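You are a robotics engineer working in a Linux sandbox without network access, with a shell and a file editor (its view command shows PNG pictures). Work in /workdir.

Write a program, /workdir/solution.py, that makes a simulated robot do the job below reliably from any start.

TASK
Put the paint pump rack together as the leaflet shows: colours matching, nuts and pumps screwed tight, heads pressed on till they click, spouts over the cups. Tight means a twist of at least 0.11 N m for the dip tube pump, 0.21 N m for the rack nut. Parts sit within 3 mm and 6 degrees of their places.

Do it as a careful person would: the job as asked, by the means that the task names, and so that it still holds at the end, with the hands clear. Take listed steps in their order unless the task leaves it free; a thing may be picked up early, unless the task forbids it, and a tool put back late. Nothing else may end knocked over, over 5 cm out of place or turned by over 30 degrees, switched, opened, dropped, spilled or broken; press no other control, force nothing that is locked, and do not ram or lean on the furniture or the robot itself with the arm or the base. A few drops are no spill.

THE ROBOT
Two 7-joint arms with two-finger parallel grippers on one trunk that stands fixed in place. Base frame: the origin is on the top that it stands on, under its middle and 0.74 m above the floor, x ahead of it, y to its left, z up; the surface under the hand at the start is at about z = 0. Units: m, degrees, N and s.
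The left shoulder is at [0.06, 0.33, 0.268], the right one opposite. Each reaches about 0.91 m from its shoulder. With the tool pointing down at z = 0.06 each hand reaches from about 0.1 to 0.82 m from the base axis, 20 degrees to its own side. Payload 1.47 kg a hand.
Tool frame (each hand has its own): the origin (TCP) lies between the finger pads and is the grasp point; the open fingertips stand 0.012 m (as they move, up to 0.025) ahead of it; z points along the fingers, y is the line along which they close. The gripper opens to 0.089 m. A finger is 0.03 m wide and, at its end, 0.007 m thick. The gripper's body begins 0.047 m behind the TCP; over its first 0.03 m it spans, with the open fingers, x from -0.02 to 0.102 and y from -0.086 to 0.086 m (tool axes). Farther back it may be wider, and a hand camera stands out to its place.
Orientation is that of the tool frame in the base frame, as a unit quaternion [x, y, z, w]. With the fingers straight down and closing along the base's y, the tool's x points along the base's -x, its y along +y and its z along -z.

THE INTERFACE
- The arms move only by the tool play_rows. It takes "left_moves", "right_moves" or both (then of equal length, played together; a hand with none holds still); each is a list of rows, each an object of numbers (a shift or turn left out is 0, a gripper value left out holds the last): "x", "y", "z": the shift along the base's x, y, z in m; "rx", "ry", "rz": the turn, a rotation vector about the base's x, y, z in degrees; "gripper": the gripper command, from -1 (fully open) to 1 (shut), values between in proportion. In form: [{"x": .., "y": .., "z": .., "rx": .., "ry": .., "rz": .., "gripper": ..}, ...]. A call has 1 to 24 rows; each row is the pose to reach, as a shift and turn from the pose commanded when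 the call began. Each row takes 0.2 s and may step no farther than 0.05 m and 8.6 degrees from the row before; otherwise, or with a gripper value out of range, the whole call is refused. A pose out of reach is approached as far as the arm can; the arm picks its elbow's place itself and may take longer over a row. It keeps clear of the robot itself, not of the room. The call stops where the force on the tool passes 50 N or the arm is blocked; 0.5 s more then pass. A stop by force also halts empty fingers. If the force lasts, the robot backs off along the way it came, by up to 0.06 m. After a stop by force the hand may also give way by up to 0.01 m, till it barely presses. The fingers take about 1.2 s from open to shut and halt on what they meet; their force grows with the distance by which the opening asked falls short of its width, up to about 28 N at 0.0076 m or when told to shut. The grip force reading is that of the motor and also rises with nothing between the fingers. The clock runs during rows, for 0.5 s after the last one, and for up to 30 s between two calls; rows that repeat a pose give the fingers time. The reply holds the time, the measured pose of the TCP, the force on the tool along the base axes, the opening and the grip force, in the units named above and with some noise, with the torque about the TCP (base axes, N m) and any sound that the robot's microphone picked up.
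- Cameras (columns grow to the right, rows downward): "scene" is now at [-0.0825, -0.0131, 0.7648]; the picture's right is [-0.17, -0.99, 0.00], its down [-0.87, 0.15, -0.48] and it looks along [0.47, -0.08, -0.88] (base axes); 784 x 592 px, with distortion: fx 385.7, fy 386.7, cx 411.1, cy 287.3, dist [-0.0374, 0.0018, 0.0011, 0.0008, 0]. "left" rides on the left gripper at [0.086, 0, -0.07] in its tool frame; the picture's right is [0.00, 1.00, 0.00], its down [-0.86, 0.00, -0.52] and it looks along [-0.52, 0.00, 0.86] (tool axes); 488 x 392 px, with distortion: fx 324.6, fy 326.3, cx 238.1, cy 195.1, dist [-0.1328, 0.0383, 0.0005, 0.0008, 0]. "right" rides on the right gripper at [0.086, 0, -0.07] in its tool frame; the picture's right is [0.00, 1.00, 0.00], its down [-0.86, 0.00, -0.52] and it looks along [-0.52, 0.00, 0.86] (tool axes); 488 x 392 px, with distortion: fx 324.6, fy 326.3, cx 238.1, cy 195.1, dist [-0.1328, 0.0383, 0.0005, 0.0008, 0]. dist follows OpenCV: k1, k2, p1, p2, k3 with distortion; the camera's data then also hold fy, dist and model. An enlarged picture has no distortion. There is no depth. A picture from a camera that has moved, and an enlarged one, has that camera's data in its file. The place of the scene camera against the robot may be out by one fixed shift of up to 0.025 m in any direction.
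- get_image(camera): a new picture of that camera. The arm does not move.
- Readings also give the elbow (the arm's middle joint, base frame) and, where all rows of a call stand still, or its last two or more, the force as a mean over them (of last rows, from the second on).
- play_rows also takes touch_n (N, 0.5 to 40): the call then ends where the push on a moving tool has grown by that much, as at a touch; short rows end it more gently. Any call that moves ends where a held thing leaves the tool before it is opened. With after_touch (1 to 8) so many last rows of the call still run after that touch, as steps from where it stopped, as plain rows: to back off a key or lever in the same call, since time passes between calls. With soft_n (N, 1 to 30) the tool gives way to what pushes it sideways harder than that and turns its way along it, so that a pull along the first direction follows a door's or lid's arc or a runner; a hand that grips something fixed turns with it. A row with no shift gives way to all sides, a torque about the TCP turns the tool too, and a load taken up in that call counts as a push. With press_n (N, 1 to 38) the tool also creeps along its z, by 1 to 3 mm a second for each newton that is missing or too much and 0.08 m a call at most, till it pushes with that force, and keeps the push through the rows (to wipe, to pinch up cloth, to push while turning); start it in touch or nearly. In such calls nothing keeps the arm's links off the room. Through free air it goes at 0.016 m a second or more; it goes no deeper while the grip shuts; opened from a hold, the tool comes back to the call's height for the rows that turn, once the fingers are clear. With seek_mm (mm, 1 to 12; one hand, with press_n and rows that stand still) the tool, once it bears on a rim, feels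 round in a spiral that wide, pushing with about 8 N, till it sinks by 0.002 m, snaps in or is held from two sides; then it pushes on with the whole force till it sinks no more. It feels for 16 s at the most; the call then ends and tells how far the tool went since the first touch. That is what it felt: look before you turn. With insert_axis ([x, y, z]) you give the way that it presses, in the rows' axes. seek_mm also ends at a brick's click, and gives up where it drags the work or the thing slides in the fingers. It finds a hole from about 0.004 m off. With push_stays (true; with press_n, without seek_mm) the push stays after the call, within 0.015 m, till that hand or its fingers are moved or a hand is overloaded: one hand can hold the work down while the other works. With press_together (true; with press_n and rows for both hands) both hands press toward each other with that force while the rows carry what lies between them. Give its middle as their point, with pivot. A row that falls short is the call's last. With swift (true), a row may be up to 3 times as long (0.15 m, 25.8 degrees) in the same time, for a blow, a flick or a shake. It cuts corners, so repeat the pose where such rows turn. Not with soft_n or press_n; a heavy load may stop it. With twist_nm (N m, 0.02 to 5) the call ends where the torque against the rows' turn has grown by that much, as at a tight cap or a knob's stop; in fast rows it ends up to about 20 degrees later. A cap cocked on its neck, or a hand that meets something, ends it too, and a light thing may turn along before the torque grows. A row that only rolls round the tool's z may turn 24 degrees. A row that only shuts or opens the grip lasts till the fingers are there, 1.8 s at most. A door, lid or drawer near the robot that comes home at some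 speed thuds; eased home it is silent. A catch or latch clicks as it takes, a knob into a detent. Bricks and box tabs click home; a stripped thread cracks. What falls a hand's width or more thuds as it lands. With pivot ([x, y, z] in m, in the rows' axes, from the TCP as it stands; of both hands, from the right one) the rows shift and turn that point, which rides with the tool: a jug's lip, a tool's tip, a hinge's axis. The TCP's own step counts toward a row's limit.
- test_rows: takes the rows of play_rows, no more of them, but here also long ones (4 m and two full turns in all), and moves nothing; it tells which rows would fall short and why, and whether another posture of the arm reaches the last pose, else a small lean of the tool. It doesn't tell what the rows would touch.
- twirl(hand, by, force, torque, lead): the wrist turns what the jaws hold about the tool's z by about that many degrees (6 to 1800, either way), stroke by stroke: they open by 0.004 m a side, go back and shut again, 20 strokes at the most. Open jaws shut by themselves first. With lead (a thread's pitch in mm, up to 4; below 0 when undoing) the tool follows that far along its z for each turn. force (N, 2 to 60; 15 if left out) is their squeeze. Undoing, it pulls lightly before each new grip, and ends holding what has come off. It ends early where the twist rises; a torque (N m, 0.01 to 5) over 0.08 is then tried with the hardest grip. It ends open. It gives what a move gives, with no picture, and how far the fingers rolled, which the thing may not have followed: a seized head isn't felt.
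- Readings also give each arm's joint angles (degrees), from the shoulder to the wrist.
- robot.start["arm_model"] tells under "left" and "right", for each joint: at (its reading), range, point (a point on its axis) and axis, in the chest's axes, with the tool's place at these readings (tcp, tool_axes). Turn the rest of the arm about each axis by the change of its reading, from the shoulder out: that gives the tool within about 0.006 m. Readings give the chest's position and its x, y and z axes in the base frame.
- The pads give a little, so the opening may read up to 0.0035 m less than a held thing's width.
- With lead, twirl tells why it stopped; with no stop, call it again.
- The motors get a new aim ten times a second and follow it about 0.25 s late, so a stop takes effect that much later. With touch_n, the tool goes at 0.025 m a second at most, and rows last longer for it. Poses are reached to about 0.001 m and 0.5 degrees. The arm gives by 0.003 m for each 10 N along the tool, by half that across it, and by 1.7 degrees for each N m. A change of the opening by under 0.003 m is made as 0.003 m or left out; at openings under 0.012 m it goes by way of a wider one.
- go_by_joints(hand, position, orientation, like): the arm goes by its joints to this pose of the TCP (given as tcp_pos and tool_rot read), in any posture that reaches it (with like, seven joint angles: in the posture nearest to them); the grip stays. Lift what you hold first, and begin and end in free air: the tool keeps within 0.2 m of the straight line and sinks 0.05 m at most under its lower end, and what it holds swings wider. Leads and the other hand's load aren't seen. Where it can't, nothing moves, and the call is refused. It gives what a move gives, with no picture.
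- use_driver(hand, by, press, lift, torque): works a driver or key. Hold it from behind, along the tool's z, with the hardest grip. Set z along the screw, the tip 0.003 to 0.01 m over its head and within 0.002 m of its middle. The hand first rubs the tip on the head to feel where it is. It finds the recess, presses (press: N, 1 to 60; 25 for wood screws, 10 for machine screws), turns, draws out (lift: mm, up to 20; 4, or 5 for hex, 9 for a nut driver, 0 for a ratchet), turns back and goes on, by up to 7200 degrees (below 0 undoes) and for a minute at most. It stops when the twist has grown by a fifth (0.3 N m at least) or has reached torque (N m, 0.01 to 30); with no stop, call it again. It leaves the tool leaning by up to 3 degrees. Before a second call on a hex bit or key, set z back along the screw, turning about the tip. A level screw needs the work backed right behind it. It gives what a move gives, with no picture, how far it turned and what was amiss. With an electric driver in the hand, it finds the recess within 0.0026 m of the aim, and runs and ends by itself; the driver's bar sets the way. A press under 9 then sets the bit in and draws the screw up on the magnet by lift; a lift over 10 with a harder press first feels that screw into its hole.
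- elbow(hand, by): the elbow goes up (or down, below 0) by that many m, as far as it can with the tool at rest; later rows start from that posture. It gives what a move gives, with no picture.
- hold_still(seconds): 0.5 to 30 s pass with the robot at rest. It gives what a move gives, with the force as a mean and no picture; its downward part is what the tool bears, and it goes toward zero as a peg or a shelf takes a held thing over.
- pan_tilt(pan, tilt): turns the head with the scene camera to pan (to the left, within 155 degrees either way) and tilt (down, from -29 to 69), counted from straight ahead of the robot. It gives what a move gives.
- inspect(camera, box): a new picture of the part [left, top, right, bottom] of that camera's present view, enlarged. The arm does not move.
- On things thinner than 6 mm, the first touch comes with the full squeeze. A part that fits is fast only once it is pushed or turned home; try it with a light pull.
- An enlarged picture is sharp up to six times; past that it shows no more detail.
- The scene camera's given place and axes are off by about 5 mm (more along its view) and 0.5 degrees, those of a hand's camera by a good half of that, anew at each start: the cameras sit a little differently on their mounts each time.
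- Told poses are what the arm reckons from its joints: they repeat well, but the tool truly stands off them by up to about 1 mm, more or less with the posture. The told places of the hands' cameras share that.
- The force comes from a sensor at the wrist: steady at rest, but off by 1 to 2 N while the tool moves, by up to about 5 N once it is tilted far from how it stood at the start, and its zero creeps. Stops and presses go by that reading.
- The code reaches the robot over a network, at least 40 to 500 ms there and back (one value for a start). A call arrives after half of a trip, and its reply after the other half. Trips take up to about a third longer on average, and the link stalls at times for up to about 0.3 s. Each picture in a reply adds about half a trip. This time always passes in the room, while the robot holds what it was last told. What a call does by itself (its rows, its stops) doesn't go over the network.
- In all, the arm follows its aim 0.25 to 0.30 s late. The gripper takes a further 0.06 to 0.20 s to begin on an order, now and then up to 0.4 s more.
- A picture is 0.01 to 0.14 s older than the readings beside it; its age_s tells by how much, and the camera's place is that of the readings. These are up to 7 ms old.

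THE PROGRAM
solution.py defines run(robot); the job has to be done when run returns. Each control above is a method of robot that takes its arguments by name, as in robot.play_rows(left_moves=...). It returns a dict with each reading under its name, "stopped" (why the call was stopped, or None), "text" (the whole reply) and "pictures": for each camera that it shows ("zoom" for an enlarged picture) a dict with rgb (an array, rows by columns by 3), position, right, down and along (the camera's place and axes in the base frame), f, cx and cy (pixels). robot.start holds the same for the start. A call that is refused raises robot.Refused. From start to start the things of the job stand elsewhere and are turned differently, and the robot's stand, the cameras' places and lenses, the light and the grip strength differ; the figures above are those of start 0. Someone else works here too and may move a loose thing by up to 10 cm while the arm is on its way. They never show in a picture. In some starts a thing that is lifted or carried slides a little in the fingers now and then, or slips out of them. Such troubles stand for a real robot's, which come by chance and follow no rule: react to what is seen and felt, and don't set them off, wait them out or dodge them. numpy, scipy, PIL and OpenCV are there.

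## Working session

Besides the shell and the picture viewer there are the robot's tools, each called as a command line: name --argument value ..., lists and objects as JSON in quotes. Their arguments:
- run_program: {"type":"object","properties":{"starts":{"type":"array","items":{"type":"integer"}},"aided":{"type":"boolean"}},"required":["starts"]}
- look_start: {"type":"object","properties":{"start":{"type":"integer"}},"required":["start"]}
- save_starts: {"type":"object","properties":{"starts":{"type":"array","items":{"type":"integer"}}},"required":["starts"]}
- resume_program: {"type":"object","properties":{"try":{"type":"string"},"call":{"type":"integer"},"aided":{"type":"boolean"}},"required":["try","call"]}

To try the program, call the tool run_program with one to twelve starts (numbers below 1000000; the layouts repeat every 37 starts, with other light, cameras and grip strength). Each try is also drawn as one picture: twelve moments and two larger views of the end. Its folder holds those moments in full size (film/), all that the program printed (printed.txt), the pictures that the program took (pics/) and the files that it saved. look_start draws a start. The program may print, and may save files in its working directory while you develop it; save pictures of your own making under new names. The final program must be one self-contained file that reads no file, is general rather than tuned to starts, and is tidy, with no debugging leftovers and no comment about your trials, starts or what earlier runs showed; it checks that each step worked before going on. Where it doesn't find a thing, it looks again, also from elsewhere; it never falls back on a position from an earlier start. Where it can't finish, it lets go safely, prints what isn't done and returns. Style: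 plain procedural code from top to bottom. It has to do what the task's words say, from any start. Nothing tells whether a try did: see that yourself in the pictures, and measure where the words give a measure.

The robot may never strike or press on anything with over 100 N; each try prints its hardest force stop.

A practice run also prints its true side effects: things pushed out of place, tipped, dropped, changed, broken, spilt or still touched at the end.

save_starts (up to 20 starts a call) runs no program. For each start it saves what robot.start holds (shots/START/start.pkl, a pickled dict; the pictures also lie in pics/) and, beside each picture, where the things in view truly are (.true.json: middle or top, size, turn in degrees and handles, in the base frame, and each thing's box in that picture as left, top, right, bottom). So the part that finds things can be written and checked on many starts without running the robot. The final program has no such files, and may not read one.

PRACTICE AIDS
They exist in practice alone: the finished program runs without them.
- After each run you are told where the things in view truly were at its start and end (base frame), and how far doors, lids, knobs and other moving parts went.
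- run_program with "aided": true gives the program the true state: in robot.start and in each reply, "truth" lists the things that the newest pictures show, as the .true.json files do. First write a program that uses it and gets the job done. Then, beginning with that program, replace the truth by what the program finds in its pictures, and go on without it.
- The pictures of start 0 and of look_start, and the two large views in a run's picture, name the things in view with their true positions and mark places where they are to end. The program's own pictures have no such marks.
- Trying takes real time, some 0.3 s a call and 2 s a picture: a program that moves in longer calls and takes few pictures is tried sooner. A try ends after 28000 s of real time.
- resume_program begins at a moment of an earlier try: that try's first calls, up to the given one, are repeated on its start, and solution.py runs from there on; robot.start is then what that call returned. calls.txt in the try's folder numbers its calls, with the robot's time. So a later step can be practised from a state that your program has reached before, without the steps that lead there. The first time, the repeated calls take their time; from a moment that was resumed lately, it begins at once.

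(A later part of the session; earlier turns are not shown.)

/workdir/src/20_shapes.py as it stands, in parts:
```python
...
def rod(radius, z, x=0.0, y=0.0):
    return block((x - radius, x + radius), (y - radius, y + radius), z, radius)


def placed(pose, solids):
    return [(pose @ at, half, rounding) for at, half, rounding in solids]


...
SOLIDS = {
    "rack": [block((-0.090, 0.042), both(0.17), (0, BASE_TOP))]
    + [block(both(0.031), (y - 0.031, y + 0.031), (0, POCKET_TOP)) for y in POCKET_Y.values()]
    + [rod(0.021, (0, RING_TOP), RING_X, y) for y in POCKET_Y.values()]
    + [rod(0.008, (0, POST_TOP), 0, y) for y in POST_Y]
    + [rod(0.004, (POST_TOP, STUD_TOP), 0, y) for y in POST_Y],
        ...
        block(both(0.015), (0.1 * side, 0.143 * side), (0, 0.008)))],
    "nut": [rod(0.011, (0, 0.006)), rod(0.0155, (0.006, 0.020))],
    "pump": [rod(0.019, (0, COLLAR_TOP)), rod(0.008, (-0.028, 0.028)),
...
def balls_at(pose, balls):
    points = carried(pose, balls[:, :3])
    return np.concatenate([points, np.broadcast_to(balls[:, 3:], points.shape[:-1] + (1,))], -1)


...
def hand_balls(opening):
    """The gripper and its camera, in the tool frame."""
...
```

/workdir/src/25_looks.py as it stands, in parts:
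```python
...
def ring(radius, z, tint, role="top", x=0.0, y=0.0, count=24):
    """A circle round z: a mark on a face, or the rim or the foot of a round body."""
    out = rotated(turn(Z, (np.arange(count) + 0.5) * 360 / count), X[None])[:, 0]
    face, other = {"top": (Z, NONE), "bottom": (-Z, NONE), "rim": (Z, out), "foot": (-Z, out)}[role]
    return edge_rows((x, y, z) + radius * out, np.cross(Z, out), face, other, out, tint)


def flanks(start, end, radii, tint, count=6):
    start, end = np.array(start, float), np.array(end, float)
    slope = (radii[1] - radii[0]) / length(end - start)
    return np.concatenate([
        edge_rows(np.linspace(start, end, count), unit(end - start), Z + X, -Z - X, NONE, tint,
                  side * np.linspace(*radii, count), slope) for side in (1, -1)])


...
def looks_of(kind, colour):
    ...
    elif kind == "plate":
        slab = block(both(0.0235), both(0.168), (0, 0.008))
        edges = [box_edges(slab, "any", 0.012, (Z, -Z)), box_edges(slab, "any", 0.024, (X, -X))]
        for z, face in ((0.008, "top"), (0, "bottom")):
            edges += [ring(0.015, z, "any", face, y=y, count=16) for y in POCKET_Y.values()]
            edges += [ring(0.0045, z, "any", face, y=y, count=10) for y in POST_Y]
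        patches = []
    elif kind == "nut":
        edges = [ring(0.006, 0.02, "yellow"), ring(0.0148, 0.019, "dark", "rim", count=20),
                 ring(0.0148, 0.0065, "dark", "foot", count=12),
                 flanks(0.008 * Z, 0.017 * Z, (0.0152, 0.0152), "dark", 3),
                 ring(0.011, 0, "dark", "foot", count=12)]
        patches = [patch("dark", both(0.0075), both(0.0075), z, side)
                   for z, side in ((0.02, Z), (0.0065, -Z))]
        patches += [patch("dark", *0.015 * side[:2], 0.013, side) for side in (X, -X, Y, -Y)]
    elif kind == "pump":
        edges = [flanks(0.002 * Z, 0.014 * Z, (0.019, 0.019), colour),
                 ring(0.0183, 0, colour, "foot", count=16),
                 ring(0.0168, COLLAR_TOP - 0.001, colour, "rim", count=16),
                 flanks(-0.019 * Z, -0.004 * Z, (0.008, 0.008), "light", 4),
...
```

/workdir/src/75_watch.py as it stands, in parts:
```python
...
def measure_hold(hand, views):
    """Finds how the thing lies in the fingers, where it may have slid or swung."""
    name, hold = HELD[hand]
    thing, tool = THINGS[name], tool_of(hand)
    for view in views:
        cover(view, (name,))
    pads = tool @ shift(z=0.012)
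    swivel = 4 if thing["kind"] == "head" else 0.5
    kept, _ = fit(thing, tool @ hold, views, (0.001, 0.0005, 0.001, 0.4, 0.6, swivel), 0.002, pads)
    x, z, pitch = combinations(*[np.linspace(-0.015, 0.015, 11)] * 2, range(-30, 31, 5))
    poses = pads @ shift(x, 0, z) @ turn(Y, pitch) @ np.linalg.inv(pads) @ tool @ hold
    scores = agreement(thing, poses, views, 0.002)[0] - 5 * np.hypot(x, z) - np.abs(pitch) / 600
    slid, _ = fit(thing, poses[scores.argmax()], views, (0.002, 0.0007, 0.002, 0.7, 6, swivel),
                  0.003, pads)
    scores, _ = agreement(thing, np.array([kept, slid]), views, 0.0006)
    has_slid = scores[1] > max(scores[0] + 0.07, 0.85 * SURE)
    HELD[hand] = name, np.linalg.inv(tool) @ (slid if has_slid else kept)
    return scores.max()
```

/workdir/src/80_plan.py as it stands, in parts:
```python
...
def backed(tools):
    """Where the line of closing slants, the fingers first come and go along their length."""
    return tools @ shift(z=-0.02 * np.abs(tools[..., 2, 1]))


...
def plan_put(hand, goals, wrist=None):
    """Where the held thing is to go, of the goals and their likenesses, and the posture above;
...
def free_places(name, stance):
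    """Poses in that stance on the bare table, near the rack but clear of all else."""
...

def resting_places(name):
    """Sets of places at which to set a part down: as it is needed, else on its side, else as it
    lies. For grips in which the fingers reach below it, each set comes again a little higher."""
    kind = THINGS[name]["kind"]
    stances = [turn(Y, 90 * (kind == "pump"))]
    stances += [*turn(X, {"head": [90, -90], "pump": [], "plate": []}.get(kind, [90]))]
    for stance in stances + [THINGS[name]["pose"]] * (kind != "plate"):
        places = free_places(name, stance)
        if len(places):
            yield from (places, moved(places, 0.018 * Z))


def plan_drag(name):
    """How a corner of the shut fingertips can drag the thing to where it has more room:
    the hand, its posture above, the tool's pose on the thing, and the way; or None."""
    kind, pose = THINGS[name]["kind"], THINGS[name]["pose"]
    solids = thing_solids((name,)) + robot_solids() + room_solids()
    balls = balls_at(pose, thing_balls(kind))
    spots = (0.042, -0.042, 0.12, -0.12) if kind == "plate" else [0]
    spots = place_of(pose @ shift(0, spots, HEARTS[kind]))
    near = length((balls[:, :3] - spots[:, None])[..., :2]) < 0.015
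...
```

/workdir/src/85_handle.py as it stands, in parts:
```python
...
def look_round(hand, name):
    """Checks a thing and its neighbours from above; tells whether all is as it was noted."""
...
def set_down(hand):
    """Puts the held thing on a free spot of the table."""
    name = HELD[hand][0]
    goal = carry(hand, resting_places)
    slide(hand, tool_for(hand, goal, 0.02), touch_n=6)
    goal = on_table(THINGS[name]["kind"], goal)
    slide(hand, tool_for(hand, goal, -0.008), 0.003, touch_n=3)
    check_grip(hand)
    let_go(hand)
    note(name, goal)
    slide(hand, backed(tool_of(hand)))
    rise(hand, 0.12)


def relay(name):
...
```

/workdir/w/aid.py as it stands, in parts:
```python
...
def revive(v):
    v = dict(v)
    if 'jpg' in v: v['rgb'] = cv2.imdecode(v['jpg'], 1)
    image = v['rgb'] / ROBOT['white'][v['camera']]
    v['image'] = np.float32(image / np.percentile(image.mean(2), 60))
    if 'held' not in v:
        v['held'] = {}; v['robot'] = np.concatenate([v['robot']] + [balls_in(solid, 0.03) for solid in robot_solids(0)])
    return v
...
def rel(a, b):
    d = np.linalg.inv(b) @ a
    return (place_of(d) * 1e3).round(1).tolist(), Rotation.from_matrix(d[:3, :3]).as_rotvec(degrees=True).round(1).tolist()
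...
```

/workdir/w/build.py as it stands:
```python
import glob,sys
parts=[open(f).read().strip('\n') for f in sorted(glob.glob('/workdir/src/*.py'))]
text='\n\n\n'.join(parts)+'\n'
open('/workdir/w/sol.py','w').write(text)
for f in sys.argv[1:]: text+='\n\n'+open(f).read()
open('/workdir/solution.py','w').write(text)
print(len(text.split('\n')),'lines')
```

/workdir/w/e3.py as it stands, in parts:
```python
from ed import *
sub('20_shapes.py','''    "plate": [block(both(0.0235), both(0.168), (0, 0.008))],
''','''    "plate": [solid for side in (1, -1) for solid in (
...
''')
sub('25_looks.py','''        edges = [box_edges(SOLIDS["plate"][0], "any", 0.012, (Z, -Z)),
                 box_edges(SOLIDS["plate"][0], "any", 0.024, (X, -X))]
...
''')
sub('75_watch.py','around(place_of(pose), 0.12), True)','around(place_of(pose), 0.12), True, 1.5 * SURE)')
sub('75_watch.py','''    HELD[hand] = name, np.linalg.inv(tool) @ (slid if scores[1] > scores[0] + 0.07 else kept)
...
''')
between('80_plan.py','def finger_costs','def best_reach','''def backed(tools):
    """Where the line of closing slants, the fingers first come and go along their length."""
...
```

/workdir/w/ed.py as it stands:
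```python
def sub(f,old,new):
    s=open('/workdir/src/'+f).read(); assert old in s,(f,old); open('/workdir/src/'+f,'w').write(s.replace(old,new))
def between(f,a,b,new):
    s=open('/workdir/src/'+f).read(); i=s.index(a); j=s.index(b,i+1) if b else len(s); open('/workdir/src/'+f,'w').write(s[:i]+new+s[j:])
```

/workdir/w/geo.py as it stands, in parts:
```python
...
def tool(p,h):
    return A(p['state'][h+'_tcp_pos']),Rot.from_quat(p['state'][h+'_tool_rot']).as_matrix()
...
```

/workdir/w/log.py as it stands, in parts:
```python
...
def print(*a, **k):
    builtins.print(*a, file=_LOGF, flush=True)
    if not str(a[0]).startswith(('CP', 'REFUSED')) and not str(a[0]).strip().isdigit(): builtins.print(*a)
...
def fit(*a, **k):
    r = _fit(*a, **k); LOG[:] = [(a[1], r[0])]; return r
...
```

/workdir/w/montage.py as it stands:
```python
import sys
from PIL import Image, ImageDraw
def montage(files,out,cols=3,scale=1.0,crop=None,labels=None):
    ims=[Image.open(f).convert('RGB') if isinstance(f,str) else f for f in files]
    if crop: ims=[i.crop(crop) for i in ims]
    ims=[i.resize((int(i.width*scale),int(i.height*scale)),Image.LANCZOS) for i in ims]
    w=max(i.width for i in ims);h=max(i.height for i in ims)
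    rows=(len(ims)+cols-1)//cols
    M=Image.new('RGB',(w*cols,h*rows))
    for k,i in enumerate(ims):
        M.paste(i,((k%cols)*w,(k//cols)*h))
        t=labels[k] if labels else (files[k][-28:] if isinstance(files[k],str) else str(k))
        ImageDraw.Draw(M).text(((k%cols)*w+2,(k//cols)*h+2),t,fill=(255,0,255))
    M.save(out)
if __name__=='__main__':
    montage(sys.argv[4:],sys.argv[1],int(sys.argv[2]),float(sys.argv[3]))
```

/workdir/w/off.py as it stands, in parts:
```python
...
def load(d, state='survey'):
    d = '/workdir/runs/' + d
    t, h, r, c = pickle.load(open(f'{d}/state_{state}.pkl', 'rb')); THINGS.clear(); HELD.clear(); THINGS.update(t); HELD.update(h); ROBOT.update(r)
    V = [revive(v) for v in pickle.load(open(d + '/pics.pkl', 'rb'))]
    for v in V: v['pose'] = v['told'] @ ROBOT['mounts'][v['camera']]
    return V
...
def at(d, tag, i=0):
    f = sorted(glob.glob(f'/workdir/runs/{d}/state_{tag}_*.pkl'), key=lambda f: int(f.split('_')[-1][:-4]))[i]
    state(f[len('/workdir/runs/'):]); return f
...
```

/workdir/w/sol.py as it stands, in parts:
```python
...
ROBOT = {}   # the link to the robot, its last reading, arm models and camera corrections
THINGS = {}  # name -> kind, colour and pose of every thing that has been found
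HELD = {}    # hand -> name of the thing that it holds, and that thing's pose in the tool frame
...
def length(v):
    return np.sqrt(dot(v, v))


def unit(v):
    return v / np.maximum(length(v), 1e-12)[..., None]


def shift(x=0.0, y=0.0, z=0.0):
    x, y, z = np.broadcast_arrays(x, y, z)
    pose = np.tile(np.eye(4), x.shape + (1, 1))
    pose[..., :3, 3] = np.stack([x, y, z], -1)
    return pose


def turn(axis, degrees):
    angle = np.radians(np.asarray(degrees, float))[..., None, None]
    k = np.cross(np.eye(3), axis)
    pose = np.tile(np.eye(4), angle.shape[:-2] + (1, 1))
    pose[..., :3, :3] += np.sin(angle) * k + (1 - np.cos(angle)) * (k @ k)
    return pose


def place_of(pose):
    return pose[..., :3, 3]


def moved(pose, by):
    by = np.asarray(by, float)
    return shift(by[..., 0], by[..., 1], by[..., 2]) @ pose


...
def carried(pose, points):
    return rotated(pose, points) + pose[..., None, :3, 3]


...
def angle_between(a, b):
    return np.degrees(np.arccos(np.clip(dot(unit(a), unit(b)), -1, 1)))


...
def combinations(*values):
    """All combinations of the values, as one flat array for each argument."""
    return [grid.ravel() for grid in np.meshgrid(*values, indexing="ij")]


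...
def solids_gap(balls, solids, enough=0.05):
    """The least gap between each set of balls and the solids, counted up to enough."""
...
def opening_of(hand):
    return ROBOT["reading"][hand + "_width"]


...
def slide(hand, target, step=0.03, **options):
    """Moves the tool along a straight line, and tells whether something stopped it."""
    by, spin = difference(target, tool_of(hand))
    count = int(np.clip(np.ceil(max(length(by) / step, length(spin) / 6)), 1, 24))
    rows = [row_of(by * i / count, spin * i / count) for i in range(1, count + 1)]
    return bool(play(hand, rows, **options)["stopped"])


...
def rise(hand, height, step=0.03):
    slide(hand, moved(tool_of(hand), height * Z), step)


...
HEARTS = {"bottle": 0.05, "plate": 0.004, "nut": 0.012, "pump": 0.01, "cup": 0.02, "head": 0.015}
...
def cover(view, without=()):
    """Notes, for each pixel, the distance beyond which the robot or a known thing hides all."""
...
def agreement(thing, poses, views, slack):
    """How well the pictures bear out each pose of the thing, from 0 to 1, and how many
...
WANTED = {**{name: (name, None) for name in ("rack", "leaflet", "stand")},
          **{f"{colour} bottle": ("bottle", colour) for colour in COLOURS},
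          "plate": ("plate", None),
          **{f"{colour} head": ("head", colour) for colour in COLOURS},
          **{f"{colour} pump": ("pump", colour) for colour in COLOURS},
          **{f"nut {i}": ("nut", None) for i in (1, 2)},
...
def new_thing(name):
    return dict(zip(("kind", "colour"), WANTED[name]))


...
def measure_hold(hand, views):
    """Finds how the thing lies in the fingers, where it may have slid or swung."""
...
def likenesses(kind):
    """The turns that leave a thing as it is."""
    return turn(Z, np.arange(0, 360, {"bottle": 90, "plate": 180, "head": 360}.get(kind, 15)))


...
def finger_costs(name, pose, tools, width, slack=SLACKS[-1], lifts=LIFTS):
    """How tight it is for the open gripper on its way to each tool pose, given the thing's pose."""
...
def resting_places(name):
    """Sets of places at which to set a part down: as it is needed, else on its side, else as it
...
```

View /workdir/w/m.png

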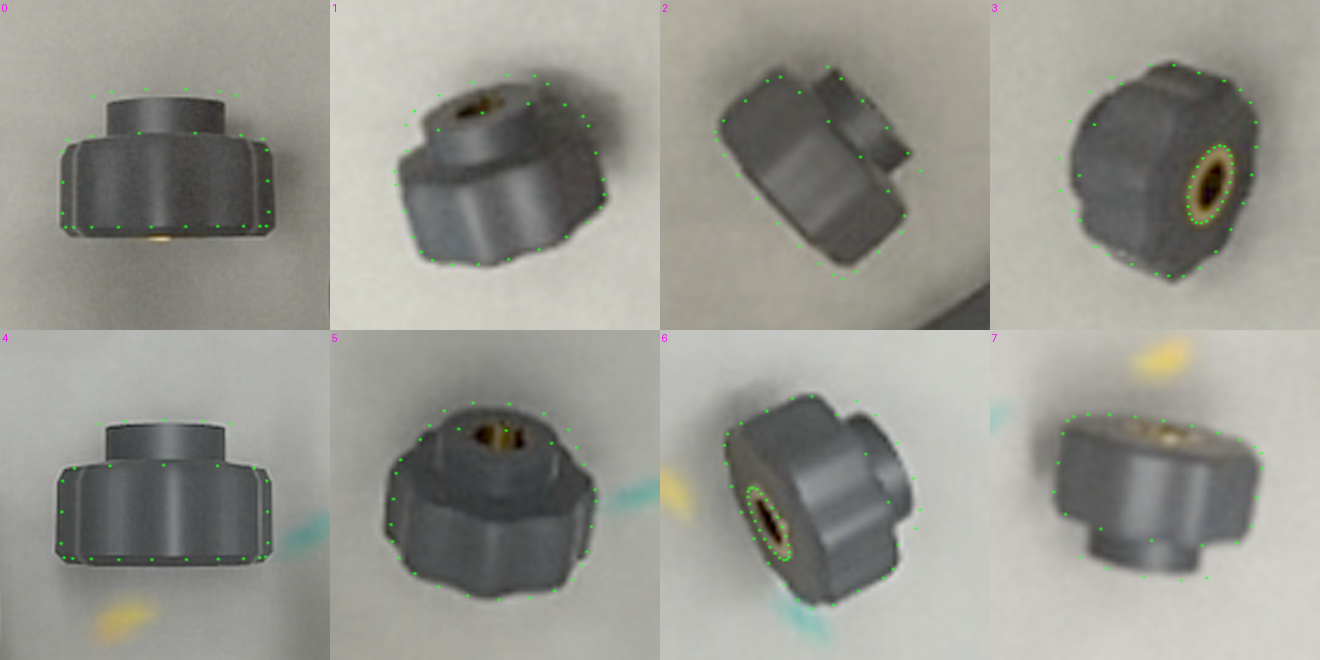

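```bash
cd /workdir/w; cat > e4.py <<'E'
from ed import *
sub('25_looks.py','''                 ring(0.0148, 0.0065, "dark", "foot", count=12),
                 flanks(0.008 * Z, 0.017 * Z, (0.0152, 0.0152), "dark", 3),
                 ring(0.011, 0, "dark", "foot", count=12)]''','''                 ring(0.0148, 0.006, "dark", "foot", count=20),
                 flanks(0.008 * Z, 0.017 * Z, (0.0156, 0.0156), "dark", 3),
                 ring(0.009, 0, "dark", "bottom", count=12)]''')
sub('20_shapes.py','"nut": [rod(0.011, (0, 0.006))','"nut": [rod(0.009, (0, 0.006))')
E
python3 e4.py; python3 build.py aid.py log.py; cat > t9.py <<'E'
exec(open('off.py').read())
at('040_start103','end')
H=pickle.load(open('holds.pkl','rb'))
def rv(v):
    ROBOT['white'][v['camera']]=v['white']; return revive(v)
THINGS.clear()
for kind in ('nut',):
    R=[]
    for v in [v for v in H if WANTED[v['name']][0]==kind and v['first']]:
        v=rv(v); thing=new_thing(v['name']); cover(v); tool=v['tools'][v['camera']]; P=tool@v['nominal']
        pads=tool@shift(z=.012)
        p,_=fit(thing,P,[v],(0.006,0.0005,0.006,0.4,0.6,0.5),0.002,pads)
        sight=unit(place_of(P)+HEARTS[kind]*P[:3,2]-place_of(v['pose'])); dlt=place_of(p)-place_of(P)
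        across=np.cross(sight,tool[:3,1])
        R.append((1e3*dlt@sight,1e3*dlt@across,angle_between(P[:3,2],-tool[:3,2])))
    R=np.array(R); print(kind,len(R),'along med %.1f mad %.1f across med %.1f mad %.1f'%(np.median(R[:,0]),np.median(np.abs(R[:,0]-np.median(R[:,0]))),np.median(R[:,1]),np.median(np.abs(R[:,1]-np.median(R[:,1])))))
    if kind=='nut': print(R.round(1).tolist())
at('040_start100','recover',1)
print(HELD, rel(HELD['left'][1],np.eye(4)), opening_of('left'), len(ROBOT['failures']))
name='blue head'; hold=HELD['left'][1]
for goals in resting_places(name):
    poses = goals[:, None] @ likenesses('head'); tools = poses @ np.linalg.inv(hold)
    c=[finger_costs(name, goal, own, THINGS[name]["width"]) for goal, own in zip(goals, tools)]
    print(len(goals), np.isfinite(c).sum(), tools[0,0,2,2].round(2))
b=balls_at(np.eye(4),hand_balls(0.032)); own=placed(hold,SOLIDS['head']); print(solids_gap(b,own), solids_gap(hand_balls(0.036),own))
E
python3 t9.py
```

```text
2386 lines
nut 44 along med 2.2 mad 1.3 across med 0.5 mad 0.4
[[2.4, 0.0, 0.0], [0.9, 0.9, 0.0], [-2.3, -0.0, 15.0], [3.4, 0.5, 0.0], [4.0, 0.4, 0.0], [-0.2, -0.3, 0.0], [3.3, 0.2, 0.0], [0.6, 0.4, 15.0], [1.7, 0.5, 0.0], [4.3, 0.6, 0.0], [-0.2, 0.5, 0.0], [4.2, 0.6, 0.0], [4.6, 2.0, 0.0], [2.2, -0.0, 0.0], [2.1, -0.8, 0.0], [3.7, 0.5, 0.0], [1.5, 0.7, 0.0], [2.0, 0.2, 0.0], [-1.9, -0.2, 30.0], [3.0, 0.8, 0.0], [0.9, 0.1, 0.0], [1.8, -0.0, 0.0], [3.3, 0.3, 0.0], [-2.7, -0.1, 15.0], [1.7, 1.5, 0.0], [1.3, -0.4, 0.0], [3.6, 0.5, 0.0], [1.5, 1.4, 0.0], [5.0, 1.4, 0.0], [4.4, 1.8, 0.0], [-0.1, 0.6, 45.0], [2.0, -1.7, 45.0], [4.7, 1.6, 0.0], [3.2, 0.5, 0.0], [5.4, 1.1, 0.0], [2.8, -0.6, 0.0], [-1.9, 0.7, 15.0], [1.8, 1.4, 0.0], [-0.2, 0.3, 30.0], [2.8, 0.1, 0.0], [1.3, 0.1, 45.0], [3.0, 0.7, 0.0], [2.4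, -0.8, 0.0], [3.6, 1.0, 0.0]]
{'left': ('blue head', array([[-0.4009, -0.3229, -0.8573,  0.0174],
       [-0.5898,  0.807 , -0.0282,  0.0007],
       [ 0.701 ,  0.4944, -0.514 ,  0.0341],
       [ 0.    ,  0.    ,  0.    ,  1.    ]]))} ([17.4, 0.7, 34.1], [38.8, -115.7, -19.8]) 0.0287 1
14 0 -0.51
14 0 -0.51
16 0 0.49
16 0 0.49
16 0 -0.49
16 0 -0.49
14 0 -0.51
14 0 -0.51
0.00086669734 0.0028361143
```

```bash
cd /workdir/w; cat > t9.py <<'E'
exec(open('off.py').read())
H=pickle.load(open('holds.pkl','rb'))
last=None
for v in H:
    name,hold=v['held'][v['camera']]; kind=WANTED[name][0]
    D=hold@np.linalg.inv(v['nominal'])   # motion in tool frame
    pad=np.array([0,0,.012]); s=carried(D,pad[None])[0]-pad; r=Rotation.from_matrix(D[:3,:3]).as_rotvec(degrees=True)
    if length(s)>0.0028 or abs(r[1])>2.5:
        g=v['tools'][v['camera']][:3,:3].T@-Z
        print(v['run'],name,v['n'],'pad shift',(1e3*s).round(1),'rot',r.round(1),'g',g.round(2))
E
python3 t9.py
```

```text
030_start2 yellow pump 429 pad shift [-5.2  0.1  9.7] rot [-0.  -0.2  0. ] g [ 0.5  -0.    0.87]
030_start2 yellow pump 432 pad shift [-5.4  0.1  9.1] rot [-0.1 -0.3  0. ] g [0.49 0.   0.87]
030_start2 cup 1 554 pad shift [ 2.5 -0.6 -3. ] rot [ 1.9 -0.2 -0.2] g [ 0.2  -0.04  0.98]
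031_start16 nut 2 360 pad shift [-4.2 -0.3  1.3] rot [ 0.1 -1.4  0. ] g [-0.03 -0.    1.  ]
031_start20 blue pump 471 pad shift [-1.8  0.5  3.1] rot [-0.1 -0.7  0. ] g [0.49 0.   0.87]
031_start20 blue pump 520 pad shift [-1.8  0.5  3.1] rot [-0.1 -0.7  0. ] g [-0.87 -0.    0.49]
031_start20 blue head 811 pad shift [-0.8  0.3  0.2] rot [-0.4 -4.4 -1. ] g [ 0.44 -0.    0.9 ]
031_start29 blue bottle 219 pad shift [2.3 0.5 4.5] rot [-0.2 -0.1 -0.4] g [0. 0. 1.]
031_start32 red head 703 pad shift [1.6 0.1 0.3] rot [ 0.5 -7.3  3.6] g [-0.12 -0.01  0.99]
031_start32 red head 706 pad shift [ 2.   0.3 -0.8] rot [ 0.6 -6.7  2.5] g [-0.12 -0.01  0.99]
040_start100 nut 2 288 pad shift [-5.1 -0.5  3.1] rot [-0.1 -1.8  0. ] g [-0.03 -0.    1.  ]
040_start100 nut 2 291 pad shift [-4.5 -0.5  2.5] rot [-0.1 -1.8  0. ] g [-0.03 -0.    1.  ]
040_start100 blue pump 501 pad shift [ 2.1  0.2 -2.9] rot [ 0.1  2.4 -0.1] g [0.97 0.   0.22]
040_start100 red head 735 pad shift [32.7  0.3  0. ] rot [-90.8  23.5   0. ] g [0.26 0.   0.97]
040_start100 red head 761 pad shift [ 35.1   0.2 -15. ] rot [-45.4  56.8  12.2] g [0.5  0.71 0.5 ]
040_start100 red head 764 pad shift [ 34.1   2.4 -14.9] rot [-48.9  52.9  15.4] g [0.41 0.76 0.51]
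040_start103 nut 1 268 pad shift [-4.3 -0.2  1.8] rot [ 0.1 -2.3  0. ] g [-0.04 -0.    1.  ]
040_start103 red pump 552 pad shift [ 2.  -0.3  2.2] rot [ 0.2 -0.8 -0. ] g [ 0.5  -0.    0.87]
040_start106 nut 2 283 pad shift [-4.3  0.4  2.7] rot [-0.  -2.1 -0. ] g [-0.03 -0.    1.  ]
040_start106 blue pump 457 pad shift [0.6 0.5 0.7] rot [-0.1 -2.6 -0. ] g [ 0.84 -0.    0.54]
040_start75 nut 2 398 pad shift [-4.1  0.1  5.1] rot [ 0.   8.5 -0. ] g [0.8  0.   0.59]
```

```bash
cd /workdir/w; cat > e5.py <<'E'
from ed import *
between('75_watch.py','    swivel = 4 if thing','    scores, _ = agreement(thing, np.array([kept, slid])','''    swivel = 4 if thing["kind"] == "head" else 0.5
    aside = 0.2 if thing["kind"] == "nut" else 1  # a nut is too small to show how far off it is
    kept, _ = fit(thing, tool @ hold, views, (0.001, 0.0005, 0.001, 0.4, 0.6, swivel), 0.002, pads)
    steps = np.linspace(-0.015, 0.015, 11)
    x, z, pitch = combinations(aside * steps * (aside == 1), steps, range(-30, 31, 5))
    poses = pads @ shift(x, 0, z) @ turn(Y, pitch) @ np.linalg.inv(pads) @ tool @ hold
    scores = agreement(thing, poses, views, 0.002)[0] - 5 * np.hypot(x, z) - np.abs(pitch) / 600
    slid, _ = fit(thing, poses[scores.argmax()], views,
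                  (0.002 * aside, 0.0007, 0.002, 0.7, 6, swivel), 0.003, pads)
''')
sub('75_watch.py','aside * steps * (aside == 1)','aside * steps')
sub('75_watch.py','aside = 0.2 if','aside = 0.05 if')
sub('25_looks.py','''ring(0.0148, 0.019, "dark", "rim", count=20),
                 ring(0.0148, 0.006, "dark", "foot", count=20),''','''ring(0.0147, 0.019, "dark", "rim", count=20),
                 ring(0.0145, 0.006, "dark", "foot", count=20),''')
between('80_plan.py','def resting_places','def plan_drag','''def resting_places(name):
    """Sets of places at which to set a part down: as it is needed, else on its side, else as it
    lies, and one that is already held also askew. For grips in which the fingers reach below it,
    each set comes again a little higher."""
    kind = THINGS[name]["kind"]
    needed = turn(Y, 90 * (kind == "pump"))
    stances = [needed, *turn(X, {"head": [90, -90], "pump": [], "plate": []}.get(kind, [90]))]
    stances += [THINGS[name]["pose"]] * (kind != "plate")
    for _, hold in HELD.values():
        askew = turn(Y, range(135, 226, 15)) @ hold
        stances[1:1] = sorted(askew, key=lambda stance: abs(stance[2, 2] - needed[2, 2]))
    for stance in stances:
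        places = free_places(name, stance)
        if len(places):
            yield from (places, moved(places, 0.018 * Z))


''')
E
python3 e5.py; grep -n "resting_places" ../src/*.py
```

```text
../src/80_plan.py:175:def resting_places(name):
../src/85_handle.py:111:    goal = carry(hand, resting_places)
../src/85_handle.py:124:    plan = next(filter(None, (plan_pick(name, goals, False) for goals in resting_places(name))), None)
```

```bash
cd /workdir/w; cat > e5.py <<'E'
from ed import *
sub('80_plan.py','stances[1:1] = sorted(','stances += sorted(')
sub('85_handle.py','''    slide(hand, backed(tool_of(hand)))
    rise(hand, 0.12)
''','''    slide(hand, backed(tool_of(hand)))
    rise(hand, 0.12)
    look_round(hand, name)
''')
E
python3 e5.py; python3 build.py aid.py log.py; cat > t9.py <<'E'
exec(open('off.py').read())
import time
at('040_start100','recover',1)
name='blue head'; hold=HELD['left'][1]; t=time.time()
for goals in resting_places(name):
    p=plan_put('left',goals); print(len(goals), goals[0][:3,2].round(2), p is not None, round(time.time()-t,1))
    if p: break
H=pickle.load(open('holds.pkl','rb'))
for v in [v for v in H if WANTED[v['name']][0]=='nut' and v['first']]:
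    ROBOT['white'][v['camera']]=v['white']; v=revive(v); THINGS.clear(); THINGS[v['name']]=new_thing(v['name']); h=v['camera']; HELD.clear(); HELD[h]=v['held'][h]
    tool_of=lambda hand: v['tools'][hand]
    s=measure_hold(h,[v]); D=HELD[h][1]@np.linalg.inv(v['nominal']); pad=np.array([0,0,.024]); print('%.2f'%s,(1e3*(carried(D,pad[None])[0]-pad)).round(1).tolist(),round(Rotation.from_matrix(D[:3,:3]).as_rotvec(degrees=True)[1],1),end=' | ')
E
python3 t9.py
```

```text
2394 lines
14 [0. 0. 1.] False 0.1
14 [0. 0. 1.] False 0.2
16 [ 0. -1.  0.] False 0.3
16 [ 0. -1.  0.] False 0.3
16 [0. 1. 0.] False 0.5
16 [0. 1. 0.] False 0.6
14 [0. 0. 1.] False 0.7
14 [0. 0. 1.] False 0.8
14 [ 0.24 -0.03  0.97] True 1.0
0.76 [-0.3, 0.1, 0.4] -0.2 | 0.75 [-0.6, 0.3, -0.3] -0.2 | 0.76 [0.0, -0.1, -0.2] -0.2 | 0.73 [-0.5, 0.1, 0.0] -0.3 | 0.76 [-0.5, 0.3, 0.3] -0.1 | 0.70 [0.2, 0.1, 0.1] -0.3 | 0.72 [-0.4, 0.2, 0.3] -0.2 | 0.75 [-0.3, 0.1, -0.0] -0.4 | 0.77 [-0.4, 0.1, -0.0] -0.1 | 0.73 [-0.7, -0.1, 0.4] -0.0 | 0.73 [-0.1, 0.3, -0.4] -0.1 | 0.67 [-0.8, -0.4, 0.4] -0.0 | 0.69 [-1.4, -0.2, -0.5] -0.0 | 0.74 [-0.2, -0.1, 0.4] -0.3 | 0.76 [0.2, -0.1, 0.8] -0.1 | 0.73 [-0.5, 0.2, 0.2] 0.0 | 0.74 [-0.4, 0.1, -0.3] -0.1 | 0.71 [-0.2, -0.2, 0.1] -0.0 | 0.57 [0.1, 0.2, -0.1] -0.9 | 0.72 [-0.8, -0.3, 0.1] 0.1 | 0.79 [-0.1, 0.3, 0.1] -0.3 | 0.70 [-0.0, -0.2, 0.2] -0.3 | 0.74 [-0.6, 0.5, 0.4] -0.2 | 0.77 [0.5, 0.1, -0.5] -0.6 | 0.67 [-0.9, -0.5, -0.6] -0.1 | 0.76 [0.3, 0.0, 0.2] -0.2 | 0.71 [-0.7, -0.2, 0.3] -0.1 | 0.69 [-0.6, 0.4, -0.7] -0.1 | 0.68 [-1.3, -0.2, 0.0] -0.1 | 0.68 [-1.5, -0.2, -0.1] -0.2 | 0.44 [-0.2, -0.0, -0.3] 0.1 | 0.39 [0.8, -0.0, 1.0] 0.4 | 0.69 [-1.5, -0.1, 0.1] 0.2 | 0.71 [-0.8, -0.2, 0.4] -0.1 | 0.70 [-1.2, 0.2, 0.3] -0.0 | 0.79 [-0.1, -0.1, 0.8] -0.2 | 0.74 [-0.4, 0.1, -0.5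] -0.5 | 0.68 [-0.8, 0.4, -0.6] -0.1 | 0.57 [-0.1, -0.0, -0.2] -1.1 | 0.63 [-0.5, -0.3, 0.5] -0.1 | 0.39 [-0.2, -0.0, 0.1] 0.1 | 0.71 [-0.8, 0.3, 0.1] -0.1 | 0.74 [0.3, -0.4, 0.7] -0.0 | 0.76 [-1.0, -0.0, 0.1] -0.1 | 
```

```bash
cd /workdir/w; python3 build.py aid.py log.py drops2.py
```

```text
2452 lines
```

run_program --starts '[2005,2011,2015,3011,3012,3015]' --aided true

```text
start 2005: the program ran to its end; ended at 2650 s after 1100 calls; force stops 0; side effects: none; picture: runs/041_start2005/film.png
truly, at the start (base frame, m): pump rack base middle [0.388, 0.247, 0.066], turned -89.0 degrees; square bottle middle [0.532, 0.7, 0.061], turned 115.0 degrees; square bottle middle [0.493, 0.593, 0.061], turned 82.0 degrees; drip cup middle [0.263, 0.694, 0.02], turned 128.0 degrees; square bottle middle [0.316, 0.533, 0.061], turned 178.0 degrees; drip cup middle [0.364, 0.463, 0.02], turned 86.0 degrees; neck plate middle [0.273, 0.261, 0.004], turned -92.0 degrees; dip tube pump middle [0.099, 0.12, 0.019], turned 115.0 degrees; pump head middle [0.15, -0.068, 0.014], turned -55.0 degrees; dip tube pump middle [0.537, -0.152, 0.015], turned -37.0 degrees; pump head middle [0.12, 0.216, 0.014], turned 75.0 degrees; dip tube pump middle [0.308, -0.168, 0.015], turned 139.0 degrees; pump head middle [0.339, -0.019, 0.014], turned 23.0 degrees; rack nut middle [0.464, 0.507, 0.01], turned 52.0 degrees; rack nut middle [0.165, 0.069, 0.01], turned 110.0 degrees; drying stand middle [0.43, -0.055, 0.054], turned -89.0 degrees
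truly, at the end (base frame, m): pump rack base middle [0.386, 0.246, 0.066], turned -89.0 degrees; square bottle middle [0.41, 0.332, 0.078], turned 2.0 degrees; drip cup middle [0.186, 0.543, 0.02], turned 168.0 degrees; square bottle middle [0.41, 0.247, 0.078], turned 92.0 degrees; square bottle middle [0.411, 0.162, 0.078], turned 92.0 degrees; drip cup middle [0.364, 0.463, 0.02], turned 86.0 degrees; neck plate middle [0.411, 0.247, 0.118], turned -89.0 degrees; dip tube pump middle [0.41, 0.332, 0.102], turned -34.0 degrees; pump head middle [0.15, -0.068, 0.014], turned -55.0 degrees; dip tube pump middle [0.41, 0.247, 0.102], turned 166.0 degrees; pump head middle [0.23, 0.296, 0.014], turned -178.0 degrees; dip tube pump middle [0.411, 0.162, 0.102], turned -126.0 degrees; pump head middle [0.339, -0.019, 0.014], turned 23.0 degrees; rack nut middle [0.409, 0.397, 0.132], turned -23.0 degrees; rack nut middle [0.412, 0.097, 0.132], turned 12.0 degrees
yellow bottle: the yellow bottle is not between the fingers as it should be
nut 1: dev drop
nut 2: dev drop
nut 2: the yellow head is not between the fingers as it should be
nut 2: the yellow head is not between the fingers as it should be
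nut 2: the yellow head is not between the fingers as it should be
nut 2: the yellow head is not between the fingers as it should be
red pump: dev drop
blue pump: dev drop
The rack is put together.

start 2011: the program ran to its end; ended at 2516 s after 1044 calls; force stops 0; side effects: none; picture: runs/041_start2011/film.png
truly, at the start (base frame, m): pump rack base middle [0.424, 0.039, 0.066], turned -91.0 degrees; square bottle middle [0.555, 0.555, 0.061], turned 150.0 degrees; drip cup middle [0.322, 0.491, 0.02], turned 159.0 degrees; square bottle middle [0.365, 0.327, 0.061], turned -8.0 degrees; drip cup middle [0.185, 0.351, 0.02], turned 123.0 degrees; square bottle middle [0.242, 0.523, 0.061], turned -93.0 degrees; drip cup middle [0.572, 0.452, 0.02], turned -59.0 degrees; neck plate middle [0.171, 0.042, 0.004], turned 116.0 degrees; dip tube pump middle [0.531, -0.266, 0.019], turned -30.0 degrees; pump head middle [0.309, -0.316, 0.014], turned 5.0 degrees; dip tube pump middle [0.52, -0.384, 0.015], turned 101.0 degrees; pump head middle [0.301, -0.446, 0.014], turned -92.0 degrees; dip tube pump middle [0.375, -0.218, 0.019], turned 5.0 degrees; pump head middle [0.105, -0.19, 0.014], turned -174.0 degrees; rack nut middle [0.499, 0.391, 0.01], turned -68.0 degrees; rack nut middle [0.222, -0.157, 0.01], turned -138.0 degrees
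truly, at the end (base frame, m): pump rack base middle [0.42, 0.047, 0.066], turned -89.0 degrees; square bottle middle [0.444, 0.132, 0.078], turned -178.0 degrees; drip cup middle [0.322, 0.491, 0.02], turned 159.0 degrees; square bottle middle [0.444, 0.047, 0.078], turned 2.0 degrees; drip cup middle [0.185, 0.351, 0.02], turned 123.0 degrees; square bottle middle [0.445, -0.038, 0.078], turned -178.0 degrees; drip cup middle [0.572, 0.452, 0.02], turned -59.0 degrees; neck plate middle [0.444, 0.047, 0.118], turned 90.0 degrees; dip tube pump middle [0.444, 0.132, 0.102], turned 75.0 degrees; pump head middle [0.309, -0.316, 0.014], turned 5.0 degrees; dip tube pump middle [0.444, 0.047, 0.102], turned -127.0 degrees; pump head middle [0.301, -0.446, 0.014], turned -92.0 degrees; dip tube pump middle [0.445, -0.038, 0.102], turned 124.0 degrees; pump head middle [0.105, -0.19, 0.014], turned -174.0 degrees; rack nut middle [0.443, 0.197, 0.132], turned -3.0 degrees; rack nut middle [0.446, -0.103, 0.132], turned -31.0 degrees
nut 1: dev drop
nut 2: dev drop
red pump: dev drop
blue pump: dev drop
The rack is put together.

start 2015: the program ran to its end; ended at 2384 s after 1074 calls; force stops 0; side effects: none; picture: runs/041_start2015/film.png
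truly, at the start (base frame, m): pump rack base middle [0.394, 0.045, 0.066], turned -93.0 degrees; square bottle middle [0.582, 0.388, 0.061], turned -16.0 degrees; drip cup middle [0.326, 0.432, 0.02], turned 159.0 degrees; square bottle middle [0.225, 0.233, 0.061], turned 120.0 degrees; drip cup middle [0.27, 0.364, 0.02], turned 172.0 degrees; square bottle middle [0.398, 0.525, 0.061], turned 60.0 degrees; drip cup middle [0.463, 0.319, 0.02], turned -170.0 degrees; neck plate middle [0.275, -0.023, 0.004], turned -89.0 degrees; dip tube pump middle [0.135, -0.157, 0.019], turned -156.0 degrees; pump head middle [0.32, -0.322, 0.014], turned -93.0 degrees; dip tube pump middle [0.313, -0.2, 0.015], turned -57.0 degrees; pump head middle [0.219, -0.392, 0.014], turned -101.0 degrees; dip tube pump middle [0.177, -0.249, 0.015], turned -21.0 degrees; pump head middle [0.275, -0.272, 0.014], turned -90.0 degrees; rack nut middle [0.4, 0.291, 0.01], turned 56.0 degrees; rack nut middle [0.117, 0.016, 0.01], turned -128.0 degrees
truly, at the end (base frame, m): pump rack base middle [0.391, 0.046, 0.066], turned -93.0 degrees; square bottle middle [0.419, 0.13, 0.078], turned -92.0 degrees; drip cup middle [0.326, 0.432, 0.02], turned 159.0 degrees; square bottle middle [0.415, 0.045, 0.078], turned 179.0 degrees; drip cup middle [0.27, 0.364, 0.02], turned 172.0 degrees; square bottle middle [0.411, -0.04, 0.078], turned -91.0 degrees; drip cup middle [0.463, 0.319, 0.02], turned -170.0 degrees; neck plate middle [0.414, 0.046, 0.118], turned -93.0 degrees; dip tube pump middle [0.419, 0.13, 0.102], turned 57.0 degrees; pump head middle [0.32, -0.322, 0.014], turned -93.0 degrees; dip tube pump middle [0.415, 0.045, 0.102], turned -15.0 degrees; pump head middle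 [0.219, -0.392, 0.014], turned -101.0 degrees; dip tube pump middle [0.411, -0.04, 0.102], turned 61.0 degrees; pump head middle [0.275, -0.272, 0.014], turned -90.0 degrees; rack nut middle [0.408, -0.105, 0.132], turned -125.0 degrees; rack nut middle [0.422, 0.195, 0.132], turned 80.0 degrees
nut 1: dev drop
nut 1: the nut 1 is not between the fingers as it should be
nut 1: the nut 1 is not between the fingers as it should be
nut 2: dev drop
red pump: dev drop
blue pump: dev drop
The rack is put together.

start 3011: the program ran to its end; ended at 3186 s after 1405 calls; force stops 0; side effects: none; picture: runs/041_start3011/film.png
truly, at the start (base frame, m): pump rack base middle [0.362, 0.113, 0.066], turned -90.0 degrees; square bottle middle [0.412, 0.495, 0.061], turned -46.0 degrees; drip cup middle [0.285, 0.574, 0.02], turned 92.0 degrees; drip cup middle [0.419, 0.41, 0.02], turned 134.0 degrees; square bottle middle [0.181, 0.327, 0.061], turned 136.0 degrees; drip cup middle [0.323, 0.413, 0.02], turned 126.0 degrees; neck plate middle [0.219, 0.022, 0.004], turned -90.0 degrees; dip tube pump middle [0.579, -0.246, 0.019], turned 5.0 degrees; pump head middle [0.276, -0.251, 0.014], turned -115.0 degrees; dip tube pump middle [0.576, -0.333, 0.015], turned -48.0 degrees; pump head middle [0.1, 0.095, 0.014], turned 115.0 degrees; dip tube pump middle [0.349, -0.363, 0.015], turned -57.0 degrees; pump head middle [0.319, -0.158, 0.014], turned -19.0 degrees; rack nut middle [0.092, -0.063, 0.01], turned -111.0 degrees; drying stand middle [0.481, -0.25, 0.054], turned -108.0 degrees; leaflet middle [0.607, 0.155, 0.133], turned -86.0 degrees
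truly, at the end (base frame, m): pump rack base middle [0.36, 0.113, 0.066], turned -90.0 degrees; square bottle middle [0.384, 0.198, 0.078], turned -179.0 degrees; drip cup middle [0.326, 0.198, 0.037], turned -93.0 degrees; square bottle middle [0.384, 0.113, 0.078], turned 92.0 degrees; drip cup middle [0.327, 0.113, 0.037], turned -53.0 degrees; square bottle middle [0.385, 0.028, 0.078], turned 92.0 degrees; drip cup middle [0.327, 0.028, 0.037], turned -73.0 degrees; neck plate middle [0.384, 0.114, 0.118], turned -89.0 degrees; dip tube pump middle [0.384, 0.198, 0.102], turned -24.0 degrees; pump head middle [0.361, 0.198, 0.173], turned -90.0 degrees; dip tube pump middle [0.384, 0.113, 0.102], turned 99.0 degrees; pump head middle [0.169, 0.117, 0.01], turned 163.0 degrees; dip tube pump middle [0.385, 0.028, 0.102], turned 78.0 degrees; pump head middle [0.319, -0.158, 0.014], turned -19.0 degrees; rack nut middle [0.385, -0.037, 0.132], turned -51.0 degrees; rack nut middle [0.383, 0.263, 0.132], turned 79.0 degrees
cup 2: dev drop
cup 3: dev drop
red head: dev drop
yellow head: the yellow head is not between the fingers as it should be
yellow head: the fingers do not get round the yellow head
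yellow head: the yellow head could not be picked up
yellow head: the right arm was stopped: stopped (right hand): the held thing left the tool; the commanded pose is now the measured one
yellow head: dev drop
yellow head: the fingers do not get round the yellow head
Not done: yellow head, blue head.

start 3012: the program ran to its end; ended at 3857 s after 1522 calls; force stops 0; side effects: none; picture: runs/041_start3012/film.png
truly, at the start (base frame, m): pump rack base middle [0.414, -0.113, 0.066], turned -94.0 degrees; square bottle middle [0.247, 0.239, 0.061], turned 26.0 degrees; drip cup middle [0.469, 0.123, 0.02], turned -2.0 degrees; square bottle middle [0.52, 0.206, 0.061], turned -137.0 degrees; drip cup middle [0.195, -0.172, 0.02], turned -131.0 degrees; square bottle middle [0.27, 0.07, 0.061], turned 93.0 degrees; drip cup middle [0.168, 0.126, 0.02], turned -135.0 degrees; neck plate middle [0.27, -0.163, 0.004], turned -90.0 degrees; dip tube pump middle [0.112, -0.197, 0.015], turned -40.0 degrees; dip tube pump middle [0.542, -0.369, 0.015], turned 159.0 degrees; pump head middle [0.343, -0.391, 0.014], turned 19.0 degrees; dip tube pump middle [0.447, -0.557, 0.015], turned -71.0 degrees; pump head middle [0.343, -0.588, 0.014], turned 56.0 degrees; rack nut middle [0.162, 0.001, 0.01], turned -82.0 degrees; rack nut middle [0.122, -0.1, 0.01], turned -91.0 degrees; drying stand middle [0.464, -0.435, 0.054], turned -84.0 degrees
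truly, at the end (base frame, m): pump rack base middle [0.414, -0.113, 0.066], turned -94.0 degrees; square bottle middle [0.443, -0.03, 0.078], turned -3.0 degrees; drip cup middle [0.386, -0.026, 0.037], turned 69.0 degrees; square bottle middle [0.438, -0.114, 0.078], turned -93.0 degrees; drip cup middle [0.375, -0.196, 0.037], turned -131.0 degrees; square bottle middle [0.432, -0.2, 0.078], turned 87.0 degrees; drip cup middle [0.38, -0.11, 0.037], turned 91.0 degrees; neck plate middle [0.438, -0.115, 0.118], turned -94.0 degrees; dip tube pump middle [0.443, -0.03, 0.102], turned -56.0 degrees; pump head middle [0.31, -0.053, 0.014], turned -85.0 degrees; dip tube pump middle [0.438, -0.114, 0.102], turned 124.0 degrees; pump head middle [0.343, -0.391, 0.014], turned 19.0 degrees; dip tube pump middle [0.432, -0.2, 0.102], turned 150.0 degrees; pump head middle [0.343, -0.588, 0.014], turned 56.0 degrees; rack nut middle [0.447, 0.035, 0.132], turned 132.0 degrees; rack nut middle [0.428, -0.264, 0.132], turned -31.0 degrees
cup 2: dev drop
cup 3: dev drop
red head: the red head could not be picked up
red head: the red head could not be picked up
red head: dev drop
red head: the red head could not be picked up
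red head: the red head is not between the fingers as it should be
red head: the red head is not between the fingers as it should be
Not done: red head, yellow head, blue head.

start 3015: the program crashed; ended at 2391 s after 1163 calls; force stops 0; side effects: none; picture: runs/041_start3015/film.png
truly, at the start (base frame, m): pump rack base middle [0.411, -0.054, 0.066], turned -87.0 degrees; square bottle middle [0.331, 0.363, 0.061], turned -5.0 degrees; drip cup middle [0.136, 0.267, 0.02], turned -18.0 degrees; square bottle middle [0.347, 0.252, 0.061], turned 54.0 degrees; drip cup middle [0.208, 0.214, 0.02], turned -156.0 degrees; square bottle middle [0.237, 0.385, 0.061], turned -117.0 degrees; drip cup middle [0.46, 0.198, 0.02], turned 146.0 degrees; neck plate middle [0.279, -0.057, 0.004], turned -92.0 degrees; dip tube pump middle [0.577, -0.432, 0.019], turned 137.0 degrees; pump head middle [0.2, -0.317, 0.014], turned 177.0 degrees; dip tube pump middle [0.347, -0.445, 0.015], turned -139.0 degrees; pump head middle [0.172, -0.129, 0.014], turned -14.0 degrees; pump head middle [0.347, -0.522, 0.014], turned 0.0 degrees; rack nut middle [0.301, 0.176, 0.01], turned -13.0 degrees; rack nut middle [0.208, -0.04, 0.01], turned -154.0 degrees; leaflet middle [0.61, 0.04, 0.133], turned -90.0 degrees
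truly, at the end (base frame, m): pump rack base middle [0.411, -0.054, 0.066], turned -87.0 degrees; square bottle middle [0.431, 0.032, 0.078], turned -87.0 degrees; drip cup middle [0.378, -0.061, 0.04], turned -167.0 degrees; square bottle middle [0.436, -0.053, 0.078], turned 3.0 degrees; drip cup middle [0.374, 0.029, 0.037], turned 48.0 degrees; square bottle middle [0.439, -0.138, 0.078], turned -176.0 degrees; drip cup middle [0.381, -0.14, 0.037], turned -106.0 degrees; neck plate middle [0.435, -0.054, 0.118], turned -87.0 degrees; dip tube pump middle [0.431, 0.032, 0.102], turned -68.0 degrees; pump head middle [0.408, 0.031, 0.174], turned -87.0 degrees; dip tube pump middle [0.436, -0.053, 0.102], turned -117.0 degrees; pump head middle [0.382, -0.082, 0.036], turned 116.0 degrees; dip tube pump middle [0.439, -0.138, 0.102], turned -154.0 degrees; pump head middle [0.347, -0.522, 0.014], turned 0.0 degrees; rack nut middle [0.442, -0.203, 0.132], turned 27.0 degrees; rack nut middle [0.428, 0.097, 0.132], turned 37.0 degrees
nut 2: the nut 2 is not between the fingers as it should be
cup 2: dev drop
cup 3: dev drop
red head: dev drop
red head: the fingers do not get round the red head
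yellow head: dev drop
Traceback (most recent call last):
  File "solution.py", line 2387, in run
    try: _run(robot)
         ~~~~^^^^^^^
  File "solution.py", line 2226, in run
    assemble()
    ~~~~~~~~^^
  File "solution.py", line 2194, in assemble
    recover()
    ~~~~~~~^^
  File "solution.py", line 2348, in g
    r = f(*a, **k)
  File "solution.py", line 2184, in recover
    take_stock(find(lost))
    ~~~~~~~~~~^^^^^^^^^^^^
  File "solution.py", line 2169, in take_stock
    if recheck(name, views) is False or not alike(thing["pose"], before, 0.008, 20):
       ~~~~~~~^^^^^^^^^^^^^
  File "solution.py", line 2348, in g
    r = f(*a, **k)
  File "solution.py", line 1421, in recheck
    return search(name, views, around(place_of(pose), 0.12), True, 1.5 * SURE)
  File "solution.py", line 1300, in search
    score, pose = best_match(name, views, area, fallen)
                  ~~~~~~~~~~^^^^^^^^^^^^^^^^^^^^^^^^^^^
  File "solution.py", line 2348, in g
    r = f(*a, **k)
  File "solution.py", line 1290, in best_match
    poses += fallen_candidates(name, views, area)
             ~~~~~~~~~~~~~~~~~^^^^^^^^^^^^^^^^^^^
  File "solution.py", line 1261, in fallen_candidates
    poses = poses[inside.all(1) & may_rest(name, poses @ body, 0.004 + slack)]
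                                  ~~~~~~~~^^^^^^^^^^^^^^^^^^^^^^^^^^^^^^^^^^^
  File "solution.py", line 1200, in may_rest
    return (gaps > -tolerance) & (lower < np.minimum(gaps, 0) - 0.001) | sticks(name, poses)
                                                                         ~~~~~~^^^^^^^^^^^^^
  File "solution.py", line 1190, in sticks
    near = distance(poses[..., None, :, :], berths(name)).min(-1) < 0.014
           ~~~~~~~~~~~~~~~~~~~~~~~~~~~~~~~~~~~~~~~~~~~~~~~~~~^^^^
ValueError: zero-size array to reduction operation minimum which has no identity
```

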